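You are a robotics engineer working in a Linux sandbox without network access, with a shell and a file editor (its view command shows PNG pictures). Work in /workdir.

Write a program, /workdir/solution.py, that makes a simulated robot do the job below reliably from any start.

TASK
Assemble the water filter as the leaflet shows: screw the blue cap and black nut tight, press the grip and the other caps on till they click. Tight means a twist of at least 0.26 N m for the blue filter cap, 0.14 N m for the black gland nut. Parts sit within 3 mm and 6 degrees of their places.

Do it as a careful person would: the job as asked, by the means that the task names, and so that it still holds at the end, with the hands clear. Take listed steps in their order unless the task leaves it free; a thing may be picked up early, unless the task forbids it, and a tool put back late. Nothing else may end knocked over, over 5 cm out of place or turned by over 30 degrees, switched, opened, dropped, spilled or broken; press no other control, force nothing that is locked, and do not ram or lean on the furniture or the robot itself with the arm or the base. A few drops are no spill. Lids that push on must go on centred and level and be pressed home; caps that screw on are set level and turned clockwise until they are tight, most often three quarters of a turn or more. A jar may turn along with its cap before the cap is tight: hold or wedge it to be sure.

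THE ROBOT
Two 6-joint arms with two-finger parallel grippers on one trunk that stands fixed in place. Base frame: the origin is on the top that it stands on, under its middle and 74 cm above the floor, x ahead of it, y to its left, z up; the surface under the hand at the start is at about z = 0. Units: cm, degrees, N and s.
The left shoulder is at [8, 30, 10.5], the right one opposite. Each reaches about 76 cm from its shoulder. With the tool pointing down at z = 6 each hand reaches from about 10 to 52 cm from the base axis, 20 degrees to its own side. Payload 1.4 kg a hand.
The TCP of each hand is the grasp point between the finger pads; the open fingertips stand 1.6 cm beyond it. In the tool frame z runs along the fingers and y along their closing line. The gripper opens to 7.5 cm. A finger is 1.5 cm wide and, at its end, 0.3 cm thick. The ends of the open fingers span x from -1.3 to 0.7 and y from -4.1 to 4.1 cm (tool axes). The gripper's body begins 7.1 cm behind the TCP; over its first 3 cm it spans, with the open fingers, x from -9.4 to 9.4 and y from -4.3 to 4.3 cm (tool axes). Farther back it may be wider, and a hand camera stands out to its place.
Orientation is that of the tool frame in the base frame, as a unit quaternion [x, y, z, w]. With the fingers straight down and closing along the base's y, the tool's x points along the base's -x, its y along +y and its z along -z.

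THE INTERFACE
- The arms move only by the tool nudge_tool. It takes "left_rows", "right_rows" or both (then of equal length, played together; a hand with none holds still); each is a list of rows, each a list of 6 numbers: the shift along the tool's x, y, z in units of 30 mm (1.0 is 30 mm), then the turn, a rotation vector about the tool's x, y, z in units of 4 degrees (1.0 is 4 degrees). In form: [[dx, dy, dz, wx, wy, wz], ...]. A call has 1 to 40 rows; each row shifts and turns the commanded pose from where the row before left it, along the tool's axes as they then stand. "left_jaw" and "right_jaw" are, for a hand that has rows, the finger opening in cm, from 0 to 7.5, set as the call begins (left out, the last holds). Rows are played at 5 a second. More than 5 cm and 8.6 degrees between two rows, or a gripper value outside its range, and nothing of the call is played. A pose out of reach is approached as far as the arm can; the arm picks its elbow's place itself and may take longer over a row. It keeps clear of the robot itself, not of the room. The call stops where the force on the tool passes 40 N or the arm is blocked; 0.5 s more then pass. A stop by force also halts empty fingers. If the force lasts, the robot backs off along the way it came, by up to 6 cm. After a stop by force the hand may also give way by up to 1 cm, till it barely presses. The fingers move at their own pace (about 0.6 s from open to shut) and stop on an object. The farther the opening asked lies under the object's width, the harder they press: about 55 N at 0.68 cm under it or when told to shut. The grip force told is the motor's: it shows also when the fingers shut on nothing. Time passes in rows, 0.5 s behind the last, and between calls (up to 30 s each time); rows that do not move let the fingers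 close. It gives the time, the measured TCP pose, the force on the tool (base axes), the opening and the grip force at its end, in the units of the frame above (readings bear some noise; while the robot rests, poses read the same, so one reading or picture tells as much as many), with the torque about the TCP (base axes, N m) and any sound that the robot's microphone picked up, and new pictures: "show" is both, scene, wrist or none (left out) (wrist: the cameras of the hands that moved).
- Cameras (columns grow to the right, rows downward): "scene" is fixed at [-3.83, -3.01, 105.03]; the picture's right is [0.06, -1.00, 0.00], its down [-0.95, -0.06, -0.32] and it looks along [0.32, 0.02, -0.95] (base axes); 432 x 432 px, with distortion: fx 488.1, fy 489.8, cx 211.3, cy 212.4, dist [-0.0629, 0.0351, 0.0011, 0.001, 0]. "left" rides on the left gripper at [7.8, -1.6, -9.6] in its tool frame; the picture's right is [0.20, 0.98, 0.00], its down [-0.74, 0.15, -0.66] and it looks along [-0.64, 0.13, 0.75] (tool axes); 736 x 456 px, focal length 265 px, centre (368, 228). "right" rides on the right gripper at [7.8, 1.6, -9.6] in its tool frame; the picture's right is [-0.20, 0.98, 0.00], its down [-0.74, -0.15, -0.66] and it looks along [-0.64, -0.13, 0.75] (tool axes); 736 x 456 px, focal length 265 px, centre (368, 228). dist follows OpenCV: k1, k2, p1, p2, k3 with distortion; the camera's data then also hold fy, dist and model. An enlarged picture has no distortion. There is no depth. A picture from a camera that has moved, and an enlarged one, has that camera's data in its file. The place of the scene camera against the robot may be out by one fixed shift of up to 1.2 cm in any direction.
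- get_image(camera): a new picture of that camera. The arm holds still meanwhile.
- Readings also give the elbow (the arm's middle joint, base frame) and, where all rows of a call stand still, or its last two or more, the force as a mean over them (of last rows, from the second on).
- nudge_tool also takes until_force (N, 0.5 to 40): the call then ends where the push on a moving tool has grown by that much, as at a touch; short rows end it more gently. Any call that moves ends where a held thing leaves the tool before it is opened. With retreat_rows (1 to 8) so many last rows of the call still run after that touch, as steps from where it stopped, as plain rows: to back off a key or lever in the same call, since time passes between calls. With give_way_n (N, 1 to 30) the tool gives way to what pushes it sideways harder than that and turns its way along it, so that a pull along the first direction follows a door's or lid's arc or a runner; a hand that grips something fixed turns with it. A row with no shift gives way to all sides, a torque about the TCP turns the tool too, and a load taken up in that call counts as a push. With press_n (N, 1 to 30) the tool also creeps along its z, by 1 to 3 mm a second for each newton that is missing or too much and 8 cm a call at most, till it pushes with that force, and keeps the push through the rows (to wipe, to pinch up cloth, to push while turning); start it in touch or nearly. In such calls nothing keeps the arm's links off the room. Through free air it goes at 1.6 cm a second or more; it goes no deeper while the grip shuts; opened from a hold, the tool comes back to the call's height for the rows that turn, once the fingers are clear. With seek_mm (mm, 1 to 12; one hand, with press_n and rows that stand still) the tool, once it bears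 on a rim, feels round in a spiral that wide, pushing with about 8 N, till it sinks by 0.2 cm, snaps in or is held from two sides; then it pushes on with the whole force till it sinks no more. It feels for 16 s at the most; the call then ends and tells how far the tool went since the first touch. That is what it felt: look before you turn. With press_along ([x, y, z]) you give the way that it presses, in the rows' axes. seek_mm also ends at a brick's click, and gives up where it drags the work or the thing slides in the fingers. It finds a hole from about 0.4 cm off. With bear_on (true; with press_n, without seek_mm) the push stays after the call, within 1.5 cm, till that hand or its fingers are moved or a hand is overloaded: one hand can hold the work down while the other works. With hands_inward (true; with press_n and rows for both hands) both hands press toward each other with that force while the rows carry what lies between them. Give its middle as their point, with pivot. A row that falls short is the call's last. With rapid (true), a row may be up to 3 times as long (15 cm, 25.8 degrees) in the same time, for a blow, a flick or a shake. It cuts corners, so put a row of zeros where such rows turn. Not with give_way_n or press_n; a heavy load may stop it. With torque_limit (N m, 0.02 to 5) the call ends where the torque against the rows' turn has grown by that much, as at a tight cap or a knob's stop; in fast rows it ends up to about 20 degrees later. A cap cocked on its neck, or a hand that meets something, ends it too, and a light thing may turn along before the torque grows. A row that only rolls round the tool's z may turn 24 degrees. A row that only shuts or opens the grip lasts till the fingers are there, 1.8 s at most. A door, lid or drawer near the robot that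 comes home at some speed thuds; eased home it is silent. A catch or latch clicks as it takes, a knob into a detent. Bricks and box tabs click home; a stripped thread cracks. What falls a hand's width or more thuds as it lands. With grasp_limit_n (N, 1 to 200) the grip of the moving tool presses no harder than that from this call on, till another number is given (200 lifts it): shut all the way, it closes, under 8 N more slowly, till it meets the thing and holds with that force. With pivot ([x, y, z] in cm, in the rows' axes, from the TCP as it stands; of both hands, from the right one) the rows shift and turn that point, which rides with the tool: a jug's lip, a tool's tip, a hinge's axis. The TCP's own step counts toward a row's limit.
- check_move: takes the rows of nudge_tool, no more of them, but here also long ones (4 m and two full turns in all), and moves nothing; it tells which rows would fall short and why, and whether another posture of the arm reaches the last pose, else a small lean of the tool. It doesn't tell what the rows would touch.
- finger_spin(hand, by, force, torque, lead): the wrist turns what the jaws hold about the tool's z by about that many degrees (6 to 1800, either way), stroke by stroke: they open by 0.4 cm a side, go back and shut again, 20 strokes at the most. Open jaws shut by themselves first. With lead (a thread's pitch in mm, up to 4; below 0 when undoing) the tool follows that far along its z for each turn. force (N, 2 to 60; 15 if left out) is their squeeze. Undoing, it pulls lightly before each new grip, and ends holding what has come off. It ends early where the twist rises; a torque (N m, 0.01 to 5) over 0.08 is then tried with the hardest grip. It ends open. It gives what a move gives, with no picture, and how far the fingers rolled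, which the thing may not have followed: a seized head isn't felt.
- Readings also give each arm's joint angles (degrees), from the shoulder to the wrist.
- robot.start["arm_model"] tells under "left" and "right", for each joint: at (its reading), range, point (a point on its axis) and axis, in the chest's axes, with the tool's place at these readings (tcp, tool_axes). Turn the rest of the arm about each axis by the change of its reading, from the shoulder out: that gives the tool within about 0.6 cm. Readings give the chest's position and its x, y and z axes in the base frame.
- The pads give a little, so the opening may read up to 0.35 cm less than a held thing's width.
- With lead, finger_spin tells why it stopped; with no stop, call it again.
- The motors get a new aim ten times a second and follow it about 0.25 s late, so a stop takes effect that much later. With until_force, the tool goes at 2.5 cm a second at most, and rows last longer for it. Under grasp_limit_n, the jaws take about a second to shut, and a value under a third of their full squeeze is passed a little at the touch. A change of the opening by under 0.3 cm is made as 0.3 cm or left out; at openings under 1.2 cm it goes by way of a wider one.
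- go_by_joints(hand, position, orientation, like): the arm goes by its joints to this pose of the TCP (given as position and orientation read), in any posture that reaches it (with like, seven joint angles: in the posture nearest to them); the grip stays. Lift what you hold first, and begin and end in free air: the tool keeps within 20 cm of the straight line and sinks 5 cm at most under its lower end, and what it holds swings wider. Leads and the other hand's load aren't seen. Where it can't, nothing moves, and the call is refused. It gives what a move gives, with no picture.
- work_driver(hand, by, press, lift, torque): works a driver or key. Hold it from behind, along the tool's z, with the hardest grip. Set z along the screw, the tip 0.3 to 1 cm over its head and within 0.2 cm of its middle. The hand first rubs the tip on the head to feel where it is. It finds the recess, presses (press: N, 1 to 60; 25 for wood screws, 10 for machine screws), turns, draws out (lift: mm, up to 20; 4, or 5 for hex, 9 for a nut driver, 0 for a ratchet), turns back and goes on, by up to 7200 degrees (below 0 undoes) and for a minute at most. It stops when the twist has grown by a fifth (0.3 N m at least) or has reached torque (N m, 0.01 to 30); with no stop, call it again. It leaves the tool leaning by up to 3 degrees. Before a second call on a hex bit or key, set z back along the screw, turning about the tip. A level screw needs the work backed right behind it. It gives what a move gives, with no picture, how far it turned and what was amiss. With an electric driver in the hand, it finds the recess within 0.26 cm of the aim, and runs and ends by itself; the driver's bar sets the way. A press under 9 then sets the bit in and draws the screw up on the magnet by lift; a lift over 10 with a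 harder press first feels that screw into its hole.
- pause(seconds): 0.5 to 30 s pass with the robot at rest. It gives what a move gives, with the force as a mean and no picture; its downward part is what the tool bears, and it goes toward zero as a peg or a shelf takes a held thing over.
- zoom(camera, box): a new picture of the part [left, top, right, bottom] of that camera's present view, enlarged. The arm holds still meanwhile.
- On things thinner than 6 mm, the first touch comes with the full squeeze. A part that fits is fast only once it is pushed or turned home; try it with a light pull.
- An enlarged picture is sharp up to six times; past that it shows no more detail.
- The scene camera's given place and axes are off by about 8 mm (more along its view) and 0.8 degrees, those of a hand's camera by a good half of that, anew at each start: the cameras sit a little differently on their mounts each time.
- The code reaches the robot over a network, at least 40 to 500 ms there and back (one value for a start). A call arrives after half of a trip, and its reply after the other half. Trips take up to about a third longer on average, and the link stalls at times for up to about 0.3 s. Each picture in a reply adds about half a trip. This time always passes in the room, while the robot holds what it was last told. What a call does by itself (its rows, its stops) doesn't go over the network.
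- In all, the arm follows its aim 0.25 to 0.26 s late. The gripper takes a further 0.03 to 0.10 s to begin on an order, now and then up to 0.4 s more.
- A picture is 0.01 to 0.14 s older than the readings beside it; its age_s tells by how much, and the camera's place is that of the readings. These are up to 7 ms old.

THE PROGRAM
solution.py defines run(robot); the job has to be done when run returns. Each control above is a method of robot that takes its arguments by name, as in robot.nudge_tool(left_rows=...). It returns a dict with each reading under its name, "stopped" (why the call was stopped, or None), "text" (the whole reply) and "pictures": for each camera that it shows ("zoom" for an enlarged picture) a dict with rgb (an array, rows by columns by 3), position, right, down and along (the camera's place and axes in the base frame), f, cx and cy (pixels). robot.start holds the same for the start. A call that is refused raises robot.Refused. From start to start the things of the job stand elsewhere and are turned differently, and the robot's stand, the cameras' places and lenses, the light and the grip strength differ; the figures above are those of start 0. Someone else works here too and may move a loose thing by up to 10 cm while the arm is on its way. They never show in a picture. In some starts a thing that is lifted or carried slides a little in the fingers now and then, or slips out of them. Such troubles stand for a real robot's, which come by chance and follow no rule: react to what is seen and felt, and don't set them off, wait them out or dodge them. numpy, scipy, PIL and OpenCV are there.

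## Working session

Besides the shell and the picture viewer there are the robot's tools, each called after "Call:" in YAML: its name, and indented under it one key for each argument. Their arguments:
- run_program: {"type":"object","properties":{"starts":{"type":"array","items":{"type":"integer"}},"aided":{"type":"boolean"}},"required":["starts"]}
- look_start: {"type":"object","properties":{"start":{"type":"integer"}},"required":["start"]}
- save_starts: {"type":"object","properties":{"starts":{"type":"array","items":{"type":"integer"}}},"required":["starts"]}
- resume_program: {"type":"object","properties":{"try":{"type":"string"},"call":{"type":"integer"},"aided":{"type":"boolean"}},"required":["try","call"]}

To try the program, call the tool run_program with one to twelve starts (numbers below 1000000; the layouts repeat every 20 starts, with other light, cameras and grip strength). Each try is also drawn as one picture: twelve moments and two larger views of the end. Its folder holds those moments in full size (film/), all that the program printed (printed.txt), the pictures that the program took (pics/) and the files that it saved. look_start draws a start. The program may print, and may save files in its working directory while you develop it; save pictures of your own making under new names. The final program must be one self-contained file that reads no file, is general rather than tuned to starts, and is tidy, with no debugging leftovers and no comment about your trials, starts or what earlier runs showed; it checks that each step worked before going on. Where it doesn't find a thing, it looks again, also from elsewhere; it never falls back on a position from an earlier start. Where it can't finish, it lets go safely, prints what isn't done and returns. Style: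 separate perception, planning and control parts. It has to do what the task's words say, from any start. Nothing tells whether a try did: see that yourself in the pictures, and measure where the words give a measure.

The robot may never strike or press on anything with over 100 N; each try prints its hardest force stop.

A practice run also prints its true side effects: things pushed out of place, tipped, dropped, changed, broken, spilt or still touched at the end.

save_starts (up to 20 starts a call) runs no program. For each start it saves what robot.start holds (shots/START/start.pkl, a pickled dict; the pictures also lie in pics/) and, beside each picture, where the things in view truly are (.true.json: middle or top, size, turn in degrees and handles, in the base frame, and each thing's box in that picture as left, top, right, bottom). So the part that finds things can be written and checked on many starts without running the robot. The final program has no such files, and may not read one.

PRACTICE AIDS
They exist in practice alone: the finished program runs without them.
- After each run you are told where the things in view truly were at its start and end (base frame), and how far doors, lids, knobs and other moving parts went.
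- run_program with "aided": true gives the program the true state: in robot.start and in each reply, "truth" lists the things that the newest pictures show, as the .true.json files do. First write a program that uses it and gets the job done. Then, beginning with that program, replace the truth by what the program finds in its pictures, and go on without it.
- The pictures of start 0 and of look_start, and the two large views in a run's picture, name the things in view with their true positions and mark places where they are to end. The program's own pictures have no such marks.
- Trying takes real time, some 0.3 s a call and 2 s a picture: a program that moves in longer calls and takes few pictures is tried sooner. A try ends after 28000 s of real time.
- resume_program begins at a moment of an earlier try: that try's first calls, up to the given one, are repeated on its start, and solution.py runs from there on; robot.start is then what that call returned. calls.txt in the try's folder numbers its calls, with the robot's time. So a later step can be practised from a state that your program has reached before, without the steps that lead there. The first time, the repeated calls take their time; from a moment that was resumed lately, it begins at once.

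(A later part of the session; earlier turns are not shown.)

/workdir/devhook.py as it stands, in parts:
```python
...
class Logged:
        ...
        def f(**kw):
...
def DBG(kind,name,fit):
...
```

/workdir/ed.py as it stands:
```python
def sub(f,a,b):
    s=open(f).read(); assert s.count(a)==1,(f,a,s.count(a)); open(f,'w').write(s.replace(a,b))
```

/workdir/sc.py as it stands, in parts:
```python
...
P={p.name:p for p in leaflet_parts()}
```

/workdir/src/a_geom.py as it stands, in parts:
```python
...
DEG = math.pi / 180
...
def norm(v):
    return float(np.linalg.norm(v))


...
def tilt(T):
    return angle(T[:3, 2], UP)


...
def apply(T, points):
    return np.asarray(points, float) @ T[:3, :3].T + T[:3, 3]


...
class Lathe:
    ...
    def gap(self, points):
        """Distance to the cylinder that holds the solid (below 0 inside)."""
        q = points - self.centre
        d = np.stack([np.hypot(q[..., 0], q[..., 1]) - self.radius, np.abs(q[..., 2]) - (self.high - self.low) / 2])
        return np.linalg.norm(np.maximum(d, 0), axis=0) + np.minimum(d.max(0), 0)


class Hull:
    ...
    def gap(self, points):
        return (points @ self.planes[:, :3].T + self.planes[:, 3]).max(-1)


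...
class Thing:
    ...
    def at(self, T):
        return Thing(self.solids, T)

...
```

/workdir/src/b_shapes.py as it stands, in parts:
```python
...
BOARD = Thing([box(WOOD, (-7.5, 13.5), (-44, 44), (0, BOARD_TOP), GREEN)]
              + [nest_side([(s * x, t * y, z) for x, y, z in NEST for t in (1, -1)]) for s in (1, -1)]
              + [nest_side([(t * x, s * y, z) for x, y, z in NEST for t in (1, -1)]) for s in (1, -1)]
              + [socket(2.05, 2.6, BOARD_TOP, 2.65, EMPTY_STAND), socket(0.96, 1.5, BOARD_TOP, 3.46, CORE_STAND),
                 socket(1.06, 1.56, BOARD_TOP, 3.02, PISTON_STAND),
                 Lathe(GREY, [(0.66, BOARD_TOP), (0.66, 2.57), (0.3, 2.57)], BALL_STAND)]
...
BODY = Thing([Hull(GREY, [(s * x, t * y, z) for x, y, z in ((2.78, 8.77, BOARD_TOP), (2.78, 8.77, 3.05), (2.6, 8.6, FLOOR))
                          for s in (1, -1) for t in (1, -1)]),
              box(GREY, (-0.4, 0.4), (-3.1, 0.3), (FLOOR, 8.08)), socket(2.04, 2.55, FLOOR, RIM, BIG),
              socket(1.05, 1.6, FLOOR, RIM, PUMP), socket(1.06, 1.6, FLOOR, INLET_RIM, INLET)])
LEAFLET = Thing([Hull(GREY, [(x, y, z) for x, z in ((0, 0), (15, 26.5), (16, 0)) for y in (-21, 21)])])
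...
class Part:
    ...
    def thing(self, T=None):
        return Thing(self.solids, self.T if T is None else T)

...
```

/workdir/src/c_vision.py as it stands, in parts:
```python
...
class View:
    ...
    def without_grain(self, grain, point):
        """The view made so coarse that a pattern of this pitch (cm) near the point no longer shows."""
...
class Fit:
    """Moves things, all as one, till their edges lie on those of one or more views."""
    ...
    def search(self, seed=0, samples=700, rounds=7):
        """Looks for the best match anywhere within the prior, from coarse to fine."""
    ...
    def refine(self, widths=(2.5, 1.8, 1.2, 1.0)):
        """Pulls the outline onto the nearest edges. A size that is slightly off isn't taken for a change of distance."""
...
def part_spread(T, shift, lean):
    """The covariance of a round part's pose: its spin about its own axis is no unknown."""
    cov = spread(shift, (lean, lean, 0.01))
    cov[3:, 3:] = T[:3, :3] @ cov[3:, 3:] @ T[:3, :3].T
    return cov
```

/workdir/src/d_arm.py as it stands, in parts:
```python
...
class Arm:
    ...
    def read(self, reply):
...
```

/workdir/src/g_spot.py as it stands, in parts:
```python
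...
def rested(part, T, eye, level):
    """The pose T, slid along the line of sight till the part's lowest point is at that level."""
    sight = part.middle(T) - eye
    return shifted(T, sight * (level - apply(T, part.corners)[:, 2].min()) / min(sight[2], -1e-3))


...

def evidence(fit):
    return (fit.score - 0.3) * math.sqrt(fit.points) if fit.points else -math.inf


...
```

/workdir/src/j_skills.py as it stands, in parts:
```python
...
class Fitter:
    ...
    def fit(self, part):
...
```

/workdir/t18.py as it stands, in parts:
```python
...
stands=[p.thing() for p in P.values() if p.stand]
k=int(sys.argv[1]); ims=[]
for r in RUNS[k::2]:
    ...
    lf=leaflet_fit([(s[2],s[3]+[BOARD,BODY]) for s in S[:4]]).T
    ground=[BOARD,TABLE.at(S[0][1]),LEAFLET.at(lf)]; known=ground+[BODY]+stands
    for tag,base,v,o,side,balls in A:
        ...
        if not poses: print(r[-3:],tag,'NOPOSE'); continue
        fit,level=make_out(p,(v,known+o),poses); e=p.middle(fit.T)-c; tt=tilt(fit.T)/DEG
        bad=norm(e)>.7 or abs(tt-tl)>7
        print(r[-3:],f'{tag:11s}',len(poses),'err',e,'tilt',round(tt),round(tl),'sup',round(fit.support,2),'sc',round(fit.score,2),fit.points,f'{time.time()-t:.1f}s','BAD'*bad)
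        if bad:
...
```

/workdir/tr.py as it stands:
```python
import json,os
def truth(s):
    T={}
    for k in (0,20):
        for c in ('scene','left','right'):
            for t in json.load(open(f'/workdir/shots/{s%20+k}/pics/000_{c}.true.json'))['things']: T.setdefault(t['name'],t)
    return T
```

```bash
cd /workdir && grep locate runs/022_start115/dbg.txt | cut -c1-150; grep locate runs/022_start106/dbg.txt | cut -c1-150; python - <<'E'
s=open('src/g_spot.py').read()
a=s.index('def evidence')
s=s[:a]+'''def free_leans(part):
    """The tilts at which the part lies still on a flat top."""
    outline = np.vstack([solid.profile for solid in part.solids])
    hull = ConvexHull(np.vstack([outline, outline * (-1, 1)]))
    faces = [np.arccos(-np.clip(normal[1], -1, 1)) for normal, (i, j) in zip(hull.equations, hull.simplices)
             if norm(hull.points[i] - hull.points[j]) > 0.7 * min(part.radius, part.height)]
    return np.array(faces)


def can_rest(part, T, things, slack):
    """Whether the part lies flat, or leans toward or away from something that it touches."""
    if np.abs(free_leans(part) - tilt(T)).min() < slack * 12 * DEG:
        return True
    rim = apply(T, part.corners)
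    rim = rim[rim[:, 2] > rim[:, 2].min() + 0.4]
    return len(rim) > 0 and min(np.abs(thing.gap(rim)).min() for thing in things) < slack * 0.8


def evidence(fit):
    """How much of the picture a fit explains, less what it expects in vain."""
    return fit.score * fit.points - 1.5 * (fit.points - fit.count) if fit.points else -math.inf


def make_out(part, scene, poses, props):
    """Fits the part to a close view, starting from each of the poses. Returns the fit that the view bears out best."""
    view, others = scene
    middle, size = part.middle(poses[0][0]), math.hypot(part.radius, part.height / 2)
    coarse, fine = ([(view.without_grain(grain, middle), others)] for grain in (size / 14, max(part.grain, size / 40)))

    def trial(T, level, scenes, shift, lean):
        T = rested(part, T, view.eye, level)
        lean = 0.5 if min(tilt(T), math.pi - tilt(T)) < 2 * DEG else lean
        return Fit([part.thing(T)], scenes, part.middle(T), part_spread(T, (shift, shift, 0.1), lean))

    fits = [(trial(T, level, coarse, 0.2 * size, 8).search(0, 250, 2), level) for T, level in poses]
    fits.sort(key=lambda pair: -pair[0].score - 9 * (min(tilt(pair[0].T), math.pi - tilt(pair[0].T)) < 2 * DEG))
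    for keep, scenes, shift, lean in ((14, coarse, 0.1 * size, 7), (7, fine, 0.05 * size, 4), (3, fine, 0.03 * size, 2)):
        fits = [(trial(fit.T, level, scenes, shift, lean).search(1, 400).refine(), level) for fit, level in fits[:keep]]
        fits.sort(key=lambda pair: -evidence(pair[0]) + 1e3 * (not can_rest(part, pair[0].T, props, 0.6)))
        TRACE(fits)  # DBG
    return fits[0]
'''
open('src/g_spot.py','w').write(s)
from ed import sub
sub('t18.py',"make_out(p,(v,known+o),poses)","make_out(p,(v,known+o),[q for q in poses if can_rest(p,q[0],props,1.6)],props)")
sub('t18.py',"known=ground+[BODY]+stands","known=ground+[BODY]+stands; props=[BOARD,LEAFLET.at(lf),BODY]+stands")
sub('t18.py',"k=int(sys.argv[1]);","import builtins\nLAST=[0]\nbuiltins.TRACE=lambda fits:LAST.__setitem__(0,' '.join(f'{tilt(f.T)/DEG:.0f}:{evidence(f):.0f}' for f,_ in fits))\nk=int(sys.argv[1]);")
sub('t18.py',"'BAD'*bad)","LAST[0],'BAD'*bad)")
E
export OMP_NUM_THREADS=1 OPENBLAS_NUM_THREADS=1; python -c "
from sv import *
for p in P.values(): print(p.name,np.unique((free_leans(p)/DEG).round()))"; (python t18.py 0 > /tmp/a.txt &  python t18.py 1 > /tmp/b.txt; wait); cat /tmp/a.txt /tmp/b.txt | sort -k2,2 | grep -E 'BAD|NO|nut|grip|strain' | cut -c1-130
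```

```text
[10 8s]     locate left [-1.08 -0.07  0.16] [-1.02 -2.8   1.38] sup 0.89 364 sc 1.04
[11 8s]     locate right [ 0.88  0.26 -0.14] [1.59 2.84 3.22] sup 0.86 579 sc 0.96
[14 18s]     locate left [-0.02  0.5  -0.11] [-1.01  0.2   0.33] sup 0.98 152 sc 1.4
[18 21s]     locate right [ 1.27  0.81 -0.06] [-0.01  0.66  0.37] sup 0.77 274 sc 0.93
[22 24s]     locate left [-0.87  0.14 -0.15] [ 0.16  0.57 -0.12] sup 0.89 39 sc 1.72
[27 27s]     locate right [ 0.31 -0.15  0.09] [ 0.08  0.04 -0.02] sup 0.92 96 sc 1.6
[30 29s]     locate left [-0.97 -0.15 -0.06] [ 0.06  0.91 -0.04] sup 0.86 30 sc 1.6
[33 31s]     locate right [ 0.08 -0.21  0.11] [-0.35  0.18 -0.23] sup 0.99 82 sc 1.65
[36 34s]     locate left [ 0.02 -0.34  0.19] [-0.12 -0.29  0.02] sup 0.92 189 sc 1.13
[38 36s]     locate right [-0.09  0.17 -0.01] [-0.1  -0.11  0.16] sup 0.89 304 sc 1.03
[10 11s]     locate left [-0.38 -0.16 -0.3 ] [ 0.83 -1.88  1.23] sup 0.92 106 sc 1.45
[11 11s]     locate right [ 0.71 -0.12 -0.2 ] [-1.59  0.54 -0.11] sup 0.87 548 sc 0.99
[13 19s]     locate left [ 0.   -0.01  0.04] [-0.25 -0.27  0.16] sup 0.93 211 sc 1.23
[19 24s]     locate right [0.28 0.21 0.07] [ 0.23 -0.12 -0.03] sup 0.84 246 sc 1.19
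[22 29s]     locate left [0.05 0.27 0.16] [ 0.16 -0.04  0.43] sup 0.97 39 sc 1.93
[27 34s]     locate right [ 0.32 -0.23 -0.09] [-0.18 -0.09 -0.17] sup 0.9 68 sc 1.61
[30 37s]     locate left [ 0.13 -0.05  0.13] [-0.02  0.15  0.24] sup 0.97 118 sc 1.41
[33 40s]     locate right [ 0.03 -0.06  0.07] [-0.22  0.02 -0.28] sup 0.98 78 sc 1.66
[36 44s]     locate left [-0.06 -0.05  0.03] [-0.17 -0.08 -0.08] sup 0.89 238 sc 1.16
[39 47s]     locate right [-0.06  0.07 -0.02] [-0.01 -0.19  0.01] sup 0.9 394 sc 1.13
cartridge [  0.  90. 180.]
carbon core [  0.  90. 180.]
gasket [  0.  90. 180.]
blue cap [  0.  90. 138.]
orange cap [  0.  90. 180.]
strainer [  0.  90. 180.]
yellow cap [  0.  90. 129.]
valve ball []
piston [  0.  90.  93. 180.]
black nut [  0.  90. 180.]
red grip [ 0. 90.]
100 black nut   48 err [-0.03 -0.22  1.08] tilt 84 0 sup 0.32 sc 0.49 188 1.2s 84:-114 95:-194 96:-200 BAD
102 black nut   48 err [-0.25  0.6   1.2 ] tilt 67 0 sup 0.37 sc 0.48 196 1.1s 67:-104 82:-111 62:-117 BAD
103 black nut   48 err [-0.01 -0.02  0.08] tilt 3 0 sup 0.81 sc 1.06 190 0.8s 3:151 3:150 3:149 
106 black nut   48 err [-0.06 -0.02  0.03] tilt 30 30 sup 0.76 sc 1.04 196 1.4s 30:145 30:144 30:141 
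106 black nut   98 err [-0.06 -0.02  0.03] tilt 30 30 sup 0.73 sc 1.0 182 1.7s 30:115 30:115 30:113 
107 black nut   48 err [-0.16  0.15  0.33] tilt 11 0 sup 0.59 sc 0.97 179 1.3s 11:59 19:148 20:96 BAD
107 black nut   48 err [-0.2   0.22  0.15] tilt 3 0 sup 0.87 sc 1.42 183 1.2s 3:226 2:212 4:211 
110 black nut   48 err [0.01 0.06 0.03] tilt 1 0 sup 0.79 sc 1.04 193 1.4s 1:147 1:141 1:141 
110 black nut   48 err [0.04 0.09 0.02] tilt 1 0 sup 0.79 sc 1.03 191 1.4s 1:145 1:143 1:143 
111 black nut   48 err [-0.03  0.05  0.02] tilt 0 0 sup 0.78 sc 1.04 176 1.2s 0:134 0:131 0:125 
111 black nut   48 err [-0.32 -0.04  0.03] tilt 1 0 sup 0.87 sc 1.04 193 0.9s 1:168 1:167 1:165 
116 black nut   96 err [0.03 0.01 0.02] tilt 30 30 sup 0.83 sc 1.04 194 1.3s 30:154 30:154 30:153 
116 black nut   96 err [0.03 0.02 0.03] tilt 30 30 sup 0.78 sc 1.03 196 1.3s 30:138 30:137 30:137 
117 black nut   48 err [-0.04  0.12  0.02] tilt 1 0 sup 0.76 sc 1.05 193 0.9s 1:143 1:140 1:128 
117 black nut   48 err [0.1  0.07 0.51] tilt 18 0 sup 0.71 sc 1.11 176 1.1s 18:114 18:113 18:92 BAD
107 blue cap    48 err [-0.15 -0.16 -0.13] tilt 89 0 sup 0.3 sc 0.5 254 1.4s 89:-145 89:-147 96:-170 BAD
107 blue cap    48 err [-0.27 -0.23 -0.17] tilt 90 0 sup 0.3 sc 0.39 254 1.9s 90:-172 90:-193 85:-197 BAD
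104 cartridge   90 err [ 0.06 -1.11 -0.02] tilt 1 0 sup 0.77 sc 1.1 248 2.1s 1:176 1:174 1:174 BAD
116 cartridge NOPATCH
117 cartridge NOPATCH
100 orange cap  48 err [-0.02  0.04 -0.01] tilt 89 0 sup 0.54 sc 1.03 166 1.1s 89:53 79:62 79:59 BAD
104 orange cap  48 err [-0.06 -0.02 -0.  ] tilt 90 0 sup 0.64 sc 1.15 99 1.0s 90:57 90:56 89:41 BAD
104 orange cap  48 err [-0.08  0.03  0.01] tilt 89 0 sup 0.47 sc 0.87 165 1.0s 89:11 90:8 88:-17 BAD
106 orange cap  98 err [-0.04  0.06  0.13] tilt 81 90 sup 0.8 sc 1.36 122 1.8s 81:124 88:111 88:110 BAD
110 orange cap  48 err [ 0.03 -0.   -0.  ] tilt 89 180 sup 0.65 sc 1.13 145 0.7s 89:79 89:77 89:75 BAD
110 orange cap  48 err [0.07 0.01 0.  ] tilt 89 180 sup 0.61 sc 1.07 181 1.0s 89:82 90:73 90:71 BAD
100 red grip    82 err [ 0.01 -0.02  0.05] tilt 36 36 sup 0.92 sc 1.4 170 1.9s 36:195 36:193 36:191 
100 red grip    86 err [0.03 0.01 0.04] tilt 36 36 sup 0.82 sc 1.22 156 1.8s 36:123 36:122 36:121 
102 red grip    48 err [-0.02  0.05 -0.02] tilt 27 28 sup 0.98 sc 1.45 142 1.3s 27:202 27:201 27:199 
102 red grip    98 err [-0.16  0.28  0.01] tilt 29 28 sup 0.83 sc 1.23 153 1.7s 29:124 29:123 29:123 
103 red grip    48 err [-0.06 -0.73  0.82] tilt 35 0 sup 0.82 sc 1.48 128 0.8s 35:155 1:140 35:111 BAD
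104 red grip    48 err [ 0.14  0.05 -0.03] tilt 1 0 sup 0.91 sc 1.47 157 1.3s 1:195 1:194 1:192 
104 red grip    48 err [-0.22 -0.95 -0.01] tilt 2 0 sup 0.94 sc 1.23 164 1.3s 2:174 2:172 2:171 BAD
106 red grip    48 err [ 0.03  0.09 -0.02] tilt 1 0 sup 0.89 sc 1.52 159 1.4s 1:198 1:197 1:194 
106 red grip    48 err [ 0.1   0.5  -0.02] tilt 1 0 sup 0.89 sc 1.46 147 1.3s 1:175 1:175 1:171 
107 red grip    48 err [-0.13  0.23  0.05] tilt 1 0 sup 1.0 sc 1.56 140 1.1s 1:218 2:213 12:186 
107 red grip    48 err [-0.13  0.26  0.2 ] tilt 7 0 sup 0.58 sc 1.18 148 1.1s 7:62 26:117 26:116 BAD
110 red grip    48 err [-0.1   0.09  0.07] tilt 7 0 sup 0.82 sc 1.25 146 1.3s 7:136 7:136 7:135 
110 red grip    48 err [-0.59  0.05  0.65] tilt 25 0 sup 0.88 sc 1.63 130 1.0s 25:188 25:182 25:179 BAD
111 red grip    48 err [-0.    0.05 -0.02] tilt 1 0 sup 0.88 sc 1.41 133 1.2s 1:143 30:143 1:142 
111 red grip    48 err [-1.18  0.07  0.93] tilt 45 0 sup 0.78 sc 1.64 126 0.9s 45:165 9:133 9:132 BAD
115 red grip    48 err [-0.01  0.07  0.03] tilt 3 0 sup 0.86 sc 1.31 101 1.3s 3:95 83:68 44:37 
115 red grip    48 err [-1.03  0.1  -0.01] tilt 2 0 sup 0.96 sc 1.49 145 0.8s 2:203 2:201 3:163 BAD
116 red grip    86 err [-0.04  0.06 -0.12] tilt 28 37 sup 0.72 sc 1.07 152 1.1s 28:91 27:60 22:19 BAD
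116 red grip    86 err [-0.14  0.06  0.06] tilt 37 37 sup 0.89 sc 1.18 154 1.8s 37:128 37:128 37:128 
117 red grip    48 err [-0.05  0.13  0.05] tilt 1 0 sup 0.96 sc 1.63 142 0.8s 1:222 3:210 3:209 
117 red grip    48 err [0.1  0.03 0.02] tilt 2 0 sup 0.91 sc 1.57 144 0.9s 2:200 24:151 24:140 
100 strainer    74 err [-0.08  0.   -0.02] tilt 1 0 sup 0.85 sc 0.9 70 1.2s 1:48 1:47 5:29 
102 strainer    113 err [0.03 0.19 0.01] tilt 1 0 sup 0.89 sc 0.95 78 1.7s 1:62 33:39 35:38 
103 strainer    74 err [-0.08 -0.54  0.18] tilt 22 0 sup 0.77 sc 1.48 65 1.4s 22:69 21:48 22:33 BAD
104 strainer    74 err [ 0.46 -0.65  0.22] tilt 28 0 sup 0.8 sc 1.48 67 1.4s 28:73 28:71 1:19 BAD
104 strainer    74 err [0.73 0.33 0.19] tilt 28 0 sup 0.79 sc 1.45 51 1.4s 28:57 28:54 27:53 BAD
106 strainer    104 err [-0.02  0.05  0.  ] tilt 1 0 sup 0.85 sc 1.0 75 1.7s 1:60 32:52 32:48 
106 strainer    108 err [-0.12  1.21  0.22] tilt 32 0 sup 0.82 sc 1.42 72 1.5s 32:78 31:54 31:41 BAD
107 strainer    111 err [0.18 0.64 0.19] tilt 17 0 sup 0.91 sc 1.64 71 1.6s 17:100 17:100 17:99 BAD
110 strainer    74 err [ 0.41 -0.3   0.17] tilt 22 0 sup 0.69 sc 1.42 51 1.3s 22:47 22:46 22:46 BAD
110 strainer    74 err [0.15 0.08 0.07] tilt 6 0 sup 0.9 sc 1.6 65 1.3s 6:90 7:88 7:85 
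111 strainer    72 err [-0.08 -0.05  0.03] tilt 2 0 sup 0.85 sc 1.05 70 0.7s 2:56 1:39 26:92 
115 strainer    124 err [-2.25  1.62 -1.28] tilt 35 0 sup 0.81 sc 1.43 69 1.5s 35:73 32:52 31:51 BAD
115 strainer NOPATCH
116 strainer    74 err [0.07 0.48 0.2 ] tilt 18 0 sup 0.97 sc 1.55 69 1.1s 18:99 17:98 17:98 BAD
116 strainer NOPATCH
117 strainer    74 err [ 0.03  0.12 -0.06] tilt 1 0 sup 0.75 sc 1.07 67 0.6s 1:48 5:47 1:44 
117 strainer    74 err [0.18 0.03 0.04] tilt 2 0 sup 0.88 sc 1.02 72 0.6s 2:62 2:60 2:57 
104 yellow cap  48 err [-0.16 -0.93 -0.05] tilt 1 0 sup 0.91 sc 1.02 256 1.8s 1:220 1:218 1:215 BAD
115 yellow cap  48 err [-1.02  0.17 -0.02] tilt 1 0 sup 0.97 sc 1.11 256 1.6s 1:264 1:263 0:262 BAD
115 yellow cap  48 err [-1.27 -0.13 -0.03] tilt 0 0 sup 0.87 sc 1.09 250 1.2s 0:217 0:216 0:216 BAD
117 yellow cap NOPATCH
```

```bash
cd /workdir; ls; wc -l src/*; cat src/a_geom.py src/b_shapes.py
```

```text
ba.py
bak
build.py
cams1.pkl
cams2.pkl
dev.py
devhook.py
ed.py
fitbody.py
fitfing.py
fitparts.py
fitrail.py
gen1.py
gen2.py
kin.py
l8.py
m1.py
m2.py
m3.py
m4.py
m_collect.py
mont.py
pics
runs
sc.py
shots
solution.py
src
start0
sv.py
t1.py
t10.py
t11.py
t12.py
t13.py
t14.py
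t15.py
t16.py
t17.py
t18.py
t2.py
t3.py
t4.py
t5.py
t6.py
t7.py
t8.py
t9.py
tr.py
v
  255 src/a_geom.py
  159 src/b_shapes.py
  265 src/c_vision.py
  196 src/d_arm.py
  177 src/e_motion.py
   33 src/f_look.py
  118 src/g_grasp.py
  162 src/g_spot.py
  160 src/h_eyes.py
   70 src/i_moves.py
  248 src/j_skills.py
   53 src/k_find.py
 1896 total
import itertools
import math
from dataclasses import dataclass

import cv2
import numpy as np
from scipy.linalg import block_diag
from scipy.sparse.csgraph import dijkstra
from scipy.spatial import ConvexHull
from scipy.spatial.transform import Rotation

# =====================================================================================================================
# GEOMETRY (cm and radians; a pose is a 4 x 4 matrix)
# =====================================================================================================================

X, Y, UP = np.eye(3)
DEG = math.pi / 180


def unit(v):
    v = np.asarray(v, float)
    return v / np.maximum(np.linalg.norm(v, axis=-1, keepdims=True), 1e-12)


def norm(v):
    return float(np.linalg.norm(v))


def angle(a, b):
    return math.acos(float(np.clip(unit(a) @ unit(b), -1, 1)))


def rot(v):
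    return cv2.Rodrigues(np.asarray(v, float))[0]


def rotvec(R):
    return Rotation.from_matrix(R).as_rotvec()


def swing(a, b):
    """The shortest turn that takes direction a to direction b, as a rotation vector."""
    axis = np.cross(a, b)
    if norm(axis) < 1e-9:
        axis = np.cross(a, X if abs(unit(a)[0]) < 0.9 else Y)
    return unit(axis) * angle(a, b)


def pose(p=(0, 0, 0), R=None):
    T = np.eye(4)
    T[:3, 3] = p
    if R is not None:
        T[:3, :3] = R
    return T


def axis_pose(p, axis):
    return pose(p, rot(swing(UP, axis)))


def aligned(T, foot, axis=UP):
    """The pose of a round part nearest to T that has this foot and axis."""
    return pose(foot, rot(swing(T[:3, 2], axis)) @ T[:3, :3])


def tilt(T):
    return angle(T[:3, 2], UP)


def inv(T):
    return pose(-T[:3, :3].T @ T[:3, 3], T[:3, :3].T)


def apply(T, points):
    return np.asarray(points, float) @ T[:3, :3].T + T[:3, 3]


def shifted(T, by):
    return pose(T[:3, 3] + by, T[:3, :3])


def twisted(T, twist, about):
    """T shifted by twist[:3] and turned by twist[3:] about a point."""
    R = rot(twist[3:])
    return pose(R @ (T[:3, 3] - about) + about + twist[:3], R @ T[:3, :3])


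def twist_between(A, B, about=None):
    """The twist that takes pose A to pose B."""
    about = A[:3, 3] if about is None else about
    return np.r_[apply(B @ inv(A), about) - about, rotvec(B[:3, :3] @ A[:3, :3].T)]


def spread(shift, turn):
    """A covariance of a twist, from standard deviations in cm and degrees."""
    return np.diag(np.r_[np.broadcast_to(shift, 3), np.broadcast_to(turn, 3) * DEG] ** 2)


def frame_change(R):
    return np.kron(np.eye(2), R)


def lever(offset):
    """Turns a twist about a point into the same twist about the point that lies `offset` farther."""
    M = np.eye(6)
    M[:3, 3:] = np.cross(np.eye(3), offset).T
    return M


MESH, OTHER, GREEN, WOOD, GREY, DARK, BLUE, RED, ORANGE, YELLOW, CREAM = range(-1, 10)


class Lathe:
    """A solid of revolution about an upright axis, given by its profile [(radius, height), ...]."""

    def __init__(self, colour, profile, at=(0, 0)):
        self.profile = np.array(profile, float)
        self.colours = np.broadcast_to(colour, len(profile) - 1)
        self.at = np.r_[at, 0.0]
        self.radius = self.profile[:, 0].max()
        self.low, self.high = self.profile[:, 1].min(), self.profile[:, 1].max()
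        self.centre = self.at + UP * (self.low + self.high) / 2
        self.bound = math.hypot(self.radius, (self.high - self.low) / 2)

    def hit(self, eye, rays):
        """How far each ray goes till it meets the solid, and the colour there."""
        ex, ey, ez = eye - self.at
        dx, dy, dz = rays.T
        (r0, z0), (r1, z1) = self.profile[:-1].T[:, :, None], self.profile[1:].T[:, :, None]
        flat = np.abs(z1 - z0) < 1e-6
        slope = (r1 - r0) / np.where(flat, 1, z1 - z0)
        ra, rb = r0 + slope * (ez - z0), slope * dz
        a, b, c = dx * dx + dy * dy - rb * rb, ex * dx + ey * dy - ra * rb, ex * ex + ey * ey - ra * ra
        with np.errstate(divide="ignore", invalid="ignore"):
            root = np.sqrt(b * b - a * c)
            both = np.stack([(-b - root) / a, (-b + root) / a])
            side = np.where((both > 0) & ((ez + both * dz - z0) * (ez + both * dz - z1) <= 0), both, np.inf).min(0)
            s = (z0 - ez) / dz
            r = np.hypot(ex + s * dx, ey + s * dy)
            far = np.where(flat, np.where((s > 0) & ((r - r0) * (r - r1) <= 0), s, np.inf), side)
        return far.min(0), self.colours[far.argmin(0)]

    def edges(self, eye, step):
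        """Points and tangents of the circles and side lines, and whether each shows only as an outline."""
        out = []
        e = eye - self.at
        bearing, reach = math.atan2(e[1], e[0]), math.hypot(e[0], e[1])
        along = unit(np.diff(self.profile, axis=0))
        for k, (r, z) in enumerate(self.profile):
            if r > 0 and not (k and k == len(along) and np.allclose(self.profile[0], (r, z))):
                n = int(np.clip(2 * math.pi * r / step, 12, 90))
                a = (np.arange(n) + 0.5) * 2 * math.pi / n + bearing
                smooth = 0 < k < len(along) and along[k - 1] @ along[k] > 0.8 and self.colours[k - 1] == self.colours[k]
                out.append((np.c_[r * np.cos(a), r * np.sin(a), np.full(n, z)], np.c_[-np.sin(a), np.cos(a), 0 * a],
                            np.full(n, smooth)))
        for (r0, z0), (r1, z1) in zip(self.profile[:-1], self.profile[1:]):
            apex = r0 + (r1 - r0) * (e[2] - z0) / (z1 - z0) if z1 > z0 + 1e-6 else math.inf
            if abs(apex) < reach:
                n = int(np.clip(math.hypot(r1 - r0, z1 - z0) / step, 1, 40))
                s = (np.arange(n)[:, None] + 0.5) / n
                for sign in (1, -1):
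                    a = bearing + sign * math.acos(apex / reach)
                    p0, p1 = (np.array([r * math.cos(a), r * math.sin(a), z]) for r, z in ((r0, z0), (r1, z1)))
                    out.append((p0 + s * (p1 - p0), np.tile(unit(p1 - p0), (n, 1)), np.zeros(n, bool)))
        points, tangents, smooth = (np.concatenate(c) for c in zip(*out))
        return points + self.at, tangents, smooth

    def balls(self, size=0.5):
        """Balls (x, y, z, radius) that line the cylinder that holds the solid."""
        r = self.radius - 0.7 * size
        a = np.linspace(0, 2 * math.pi, max(1, round(4 * r) + 4 * (r > 0.2)), endpoint=False)
        levels = np.linspace(self.low + 0.7 * size, self.high - 0.7 * size, 2 + int((self.high - self.low) / 2.5))
        return np.array([(r * math.cos(b), r * math.sin(b), z, size) for z in levels for b in a])

    def gap(self, points):
        """Distance to the cylinder that holds the solid (below 0 inside)."""
        q = points - self.centre
        d = np.stack([np.hypot(q[..., 0], q[..., 1]) - self.radius, np.abs(q[..., 2]) - (self.high - self.low) / 2])
        return np.linalg.norm(np.maximum(d, 0), axis=0) + np.minimum(d.max(0), 0)


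class Hull:
    """A convex solid, given by its corners."""

    def __init__(self, colour, corners, top=None):
        self.corners = np.array(corners, float)
        self.centre = self.corners.mean(0)
        self.bound = np.linalg.norm(self.corners - self.centre, axis=1).max()
        hull = ConvexHull(self.corners)
        self.planes = np.unique(hull.equations.round(6), axis=0)
        self.colours = np.where(self.planes[:, 2] > 0.99, colour if top is None else top, colour)
        self.lines = []
        for i, (face, neighbours) in enumerate(zip(hull.simplices, hull.neighbors)):
            for k, j in enumerate(neighbours):
                bend = hull.equations[i, :3] @ hull.equations[j, :3]
                if j > i and bend < 0.9999:
                    self.lines.append((*self.corners[np.delete(face, k)], bend > 0.8))

    def hit(self, eye, rays):
        height = (self.planes[:, :3] @ eye + self.planes[:, 3])[:, None]
        rate = self.planes[:, :3] @ rays.T
        with np.errstate(divide="ignore", invalid="ignore"):
            s = -height / rate
        enter, leave = np.where(rate < 0, s, -np.inf), np.where(rate >= 0, s, np.inf).min(0)
        far = enter.max(0)
        return np.where((far < leave) & (far > 0), far, np.inf), self.colours[enter.argmax(0)]

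    def edges(self, eye, step):
        out = []
        for p0, p1, smooth in self.lines:
            n = int(np.clip(norm(p1 - p0) / (1.5 * step), 1, 70))
            out.append((p0 + (np.arange(n)[:, None] + 0.5) / n * (p1 - p0), np.tile(unit(p1 - p0), (n, 1)),
                        np.full(n, smooth)))
        return tuple(np.concatenate(c) for c in zip(*out))

    def gap(self, points):
        return (points @ self.planes[:, :3].T + self.planes[:, 3]).max(-1)


def box(colour, xs, ys, zs, top=None):
    return Hull(colour, [(x, y, z) for x in xs for y in ys for z in zs], top)


def tube(colour, inner, outer, low, high, at=(0, 0)):
    return Lathe(colour, [(outer, low), (outer, high), (inner, high), (inner, low)], at)


class Thing:
    """Solids that move together."""

    def __init__(self, solids, T=None):
        self.solids = solids
        self.T = np.eye(4) if T is None else T

    def at(self, T):
        return Thing(self.solids, T)

    def gap(self, points):
        local = apply(inv(self.T), points)
        return np.min([solid.gap(local) for solid in self.solids], axis=0)


def cast(things, eye, rays):
    """For each ray: how far it goes, the colour that it meets, and the index of the thing."""
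    far, colour, which = np.full(len(rays), np.inf), np.zeros(len(rays), int), np.full(len(rays), -1)
    for k, thing in enumerate(things):
        e, d = apply(inv(thing.T), eye), rays @ thing.T[:3, :3]
        for solid in thing.solids:
            to = solid.centre - e
            near = np.flatnonzero(to @ to - np.maximum(d @ to, 0) ** 2 < solid.bound ** 2 + 1e-6)
            if len(near):
                s, c = solid.hit(e, d[near])
                first = s < far[near]
                far[near[first]], colour[near[first]], which[near[first]] = s[first], c[first], k
    return far, colour, which
from src.a_geom import *  # DEV
# =====================================================================================================================
# SHAPES: the fixtures, the parts and the hand. The work frame has its origin on the table under the pump body's middle.
# =====================================================================================================================

BOARD_TOP, FLOOR, RIM, INLET_RIM = 1.5, 3.3, 11.0, 6.1
BIG, PUMP, INLET = (0, -5.6), (0, 1.8), (0, 7.0)
CORE_STAND, PISTON_STAND, BALL_STAND, GASKET_STAND, EMPTY_STAND = (9, -26), (9, 17), (-4, 16), (-3, -17), (9, -17)


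def socket(inner, outer, low, high, at):
    return Lathe(GREY, [(outer, low), (outer, high - 0.03), (inner + 0.12, high), (inner, high - 0.12), (inner, low)], at)


def nest_side(corners):
    return Hull(WOOD, [(x, y, z) for x, y, top in corners for z in (BOARD_TOP, top)])


NEST = ((4.07, 10.07, 2.9), (3.06, 9.06, 2.9), (2.83, 8.85, 2.5))
BOARD = Thing([box(WOOD, (-7.5, 13.5), (-44, 44), (0, BOARD_TOP), GREEN)]
              + [nest_side([(s * x, t * y, z) for x, y, z in NEST for t in (1, -1)]) for s in (1, -1)]
              + [nest_side([(t * x, s * y, z) for x, y, z in NEST for t in (1, -1)]) for s in (1, -1)]
              + [socket(2.05, 2.6, BOARD_TOP, 2.65, EMPTY_STAND), socket(0.96, 1.5, BOARD_TOP, 3.46, CORE_STAND),
                 socket(1.06, 1.56, BOARD_TOP, 3.02, PISTON_STAND),
                 Lathe(GREY, [(0.66, BOARD_TOP), (0.66, 2.57), (0.3, 2.57)], BALL_STAND)]
              + [box(WOOD, np.add(GASKET_STAND[0], xs), np.add(GASKET_STAND[1], (-2.25, 2.25)), (BOARD_TOP, 2.3))
                 for xs in ((-1.65, -0.9), (0.9, 1.65))])
BODY = Thing([Hull(GREY, [(s * x, t * y, z) for x, y, z in ((2.78, 8.77, BOARD_TOP), (2.78, 8.77, 3.05), (2.6, 8.6, FLOOR))
                          for s in (1, -1) for t in (1, -1)]),
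              box(GREY, (-0.4, 0.4), (-3.1, 0.3), (FLOOR, 8.08)), socket(2.04, 2.55, FLOOR, RIM, BIG),
              socket(1.05, 1.6, FLOOR, RIM, PUMP), socket(1.06, 1.6, FLOOR, INLET_RIM, INLET)])
LEAFLET = Thing([Hull(GREY, [(x, y, z) for x, z in ((0, 0), (15, 26.5), (16, 0)) for y in (-21, 21)])])

# In the base frame: the table, the camera's post, and where a leaflet that hasn't been seen yet may stand.
TABLE = Thing([box(WOOD, (-25, 80), (-95, 75), (-3, 0))])
POST = Thing([box(OTHER, (-10, 6), (-8, 8), (0, 100))])
BACK_OF_TABLE = Thing([Hull(OTHER, [(x, y, z) for x, z in ((43, 0), (53, 27), (80, 27), (80, 0)) for y in (-50, 40)])])


def finger_section(z, thickness):
    back = 1.6 - z
    return [(x, y, z) for x in (0.62, -0.55 - 0.9 * back) for y in (0.041 * back - 0.02, thickness)]


FINGER = [np.array(finger_section(1.6, 0.26) + finger_section(-0.95, 0.66)),
          np.array(finger_section(-0.95, 0.66) + finger_section(-5.15, 2.35) + finger_section(-5.9, 2.35))]
PALM = box(DARK, (-9.4, 0.9), (-6.3, 6.3), (-10, -5.9))
FINGER_BALLS = [(x, y, z, r) for z, y, r, xs in (
    (1.42, 0.13, 0.2, (0.45, -0.45)), (0.9, 0.2, 0.25, (0.42, -0.3, -0.95)), (0.2, 0.29, 0.3, (0.36, -0.6, -1.5)),
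    (-0.7, 0.4, 0.38, (0.28, -1, -2.2)), (-1.8, 0.62, 0.58, (0.1, -1.5, -2.9)), (-3.1, 0.9, 0.85, (-0.1, -2, -3.8)),
    (-4.9, 1.35, 1.3, (-0.4, -3, -5.5)), (-6, 1.35, 1.4, (-8.3,))) for x in xs]


def hand_solids(gap):
    return [Hull(DARK, (piece + (0, gap / 2, 0)) * (1, s, 1)) for s in (1, -1) for piece in FINGER]


def hand_balls(side, gap):
    """Balls (x, y, z, radius) in the tool frame that cover the wrist, the camera and the fingers."""
    y = -1.6 if side == "left" else 1.6
    balls = [(-4.4, 0, z, 3.4) for z in (-18, -14.5, -11)] + [(-8, 0, -10, 2.4)]
    balls += [(8.7, 1.1 * y, -10.7, 2.9), (4.4, 0.7 * y, -11.5, 1.4), (1.2, 0.4 * y, -11.8, 1.4)]
    balls += [(x, y, -7.7, 2.2) for x in (-7.9, -4.4, -0.9) for y in (-3.3, 0, 3.3)]
    return np.array(balls + [(x, s * (gap / 2 + y), z, r) for s in (1, -1) for x, y, z, r in FINGER_BALLS], float)


def peg(radius, low, high, bevel):
    return [(0, low), (radius - bevel, low), (radius, low + bevel), (radius, high - bevel), (radius - bevel, high), (0, high)]


def spout(colour, radius, low, high):
    return Lathe([colour, colour, colour, GREY],
                 [(radius, low), (radius, high - 0.13), (radius - 0.13, high), (0.27, high), (0, high)])


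@dataclass(eq=False)
class Part:
    """A part of the filter. Its own frame has the origin at its foot and z along its axis.

    It is gripped `grip_at` above its foot. Its foot comes in from the side at the height `over`, meets what takes it at
    `entry`, comes to lie at `rest` and ends at `seat`. `onto` is the earlier part that takes it, if the body doesn't."""

    name: str
    colour: int
    solids: list
    grip_at: float
    site: tuple
    over: float
    entry: float
    seat: float
    rest: float = None
    finish: str = "slide"
    onto: object = None
    stand: tuple = None
    wall: float = None      # a ring is held by its wall, which is this thick
    twist: float = None     # N m at which it is tight
    grain: float = 0.0      # pitch of a pattern on its face
    squeeze: float = 200    # N
    mirror: bool = False    # its look tells too little to measure it by
    wobbles: bool = False   # it may lean in its place
    marks: tuple = None     # heights at which it shows its colour, if not all over
    reversible: bool = False

    def __post_init__(self):
        self.height, self.radius = max(s.high for s in self.solids), max(s.radius for s in self.solids)
        self.width = self.wall or 2 * max(s.radius for s in self.solids if s.low <= self.grip_at <= s.high)
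        self.balls = np.vstack([solid.balls() for solid in self.solids])
        self.corners = np.vstack([solid.balls(0.0)[:, :3] for solid in self.solids])
        self.T = None if self.stand is None else pose(self.stand)
        self.in_hand, self.placed = None, False

    def thing(self, T=None):
        return Thing(self.solids, self.T if T is None else T)

    def middle(self, T=None):
        return apply(self.T if T is None else T, UP * self.height / 2)

    def balls_in_hand(self):
        return np.c_[apply(self.in_hand, self.balls[:, :3]), self.balls[:, 3]]


def leaflet_parts():
    """The parts in the leaflet's order."""
    cartridge = Part("cartridge", BLUE, [Lathe(
        [BLUE, BLUE, BLUE, CREAM, BLUE, BLUE, BLUE, BLUE, CREAM, BLUE],
        [(0, 0), (1.86, 0), (1.97, 0.11), (1.97, 0.68), (1.97, 8.27), (1.97, 9.1), (1.06, 9.1), (0.94, 8.98), (0.94, 8.27),
         (0.94, 0.6), (0, 0.6)])], 7.6, BIG, RIM, RIM, FLOOR, marks=(0.4, 8.8))
    core = Part("carbon core", DARK, [Lathe(DARK, peg(0.885, 0, 9.7, 0.12))], 8.1, BIG, 12.4, 12.4, 3.9, onto=cartridge,
                stand=(*CORE_STAND, BOARD_TOP), reversible=True)
    gasket = Part("gasket", RED, [Lathe(RED, [(2.06, 0), (2.5, 0), (2.5, 0.57), (2.14, 0.57), (2.06, 0.47), (2.06, 0)])],
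                  0.58, BIG, 13.6, 12.4, RIM, onto=cartridge, stand=(*GASKET_STAND, 2.3), wall=0.5, reversible=True)
    blue = Part("blue cap", BLUE, [
        Lathe(BLUE, [(0, 3.6), (2.04, 3.6), (2.04, 1.6), (2.6, 1.6), (2.6, 0.1), (2.7, 0), (2.93, 0), (2.93, 3.96),
                     (2.73, 4.16), (0.59, 4.16)]), spout(BLUE, 0.59, 4.16, 6.17)],
        2.4, BIG, 13.6, 12.3, 10.03, 10.63, "screw", twist=0.26)
    orange = Part("orange cap", ORANGE, [Lathe(ORANGE, [(0, 1.55), (0.65, 1.55), (0.65, 0.1), (0.75, 0), (0.99, 0),
                                                        (0.99, 1.74), (0.84, 1.89), (0, 1.89)])],
                  0.95, BIG, 16.2, 16.2, 14.77, 14.87, "click", onto=blue)
    strainer = Part("strainer", GREY, [Lathe(
        [GREY, OTHER, OTHER, MESH, OTHER, GREY, GREY],
        [(0, 0), (0.88, 0), (1, 0.12), (1, 0.45), (1, 3.35), (1, 3.68), (0.88, 3.8), (0, 3.8)])],
        2.9, INLET, INLET_RIM, INLET_RIM, FLOOR, grain=0.17, marks=(0.2, 3.7), reversible=True)
    yellow = Part("yellow cap", YELLOW, [
        Lathe(YELLOW, [(0, 1.87), (1.1, 1.87), (1.1, 0.89), (1.65, 0.89), (1.65, 0.1), (1.75, 0), (1.95, 0), (1.95, 2.15),
                       (1.8, 2.3), (0.48, 2.3)]), spout(YELLOW, 0.48, 2.3, 4.1)],
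        1.2, INLET, 7.1, 6.2, 5.32, 5.42, "click")
    ball = Part("valve ball", GREY, [Lathe(OTHER, [(round(0.7 * math.sin(a), 4), 0.7 - 0.7 * math.cos(a))
                                                   for a in np.linspace(0, math.pi, 11)])],
                0.74, PUMP, RIM, RIM, FLOOR, stand=(*BALL_STAND, 2.4), squeeze=18, mirror=True, reversible=True)
    piston = Part("piston", GREY, [Lathe(GREY, peg(1.0, 0, 1.22, 0.1)),
                                   Lathe([OTHER, GREY, GREY], [(0.5, 1.22), (0.5, 11.08), (0.38, 11.2), (0, 11.2)])],
                  8.0, PUMP, RIM, RIM, 4.8, stand=(*PISTON_STAND, BOARD_TOP), wobbles=True, marks=(0.6,))
    nut = Part("black nut", DARK, [Lathe(DARK, [(0.55, 1.8), (0.55, 1.05), (1.66, 1.05), (1.66, 0), (1.91, 0), (1.91, 1.8),
                                                (0.55, 1.8)])],
               0.95, PUMP, 16.0, 14.95, 10.0, 10.6, "screw", onto=piston, twist=0.14)
    grip = Part("red grip", RED, [Lathe(RED, [(0, 1.25), (0.55, 1.25), (0.55, 0), (1.91, 0), (1.91, 1.58), (1.55, 2.04),
                                              (0.78, 2.29), (0, 2.3)])],
                0.85, PUMP, 16.0, 16.0, 14.75, 14.85, "click", onto=piston)
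    return [cartridge, core, gasket, blue, orange, strainer, yellow, ball, piston, nut, grip]
```

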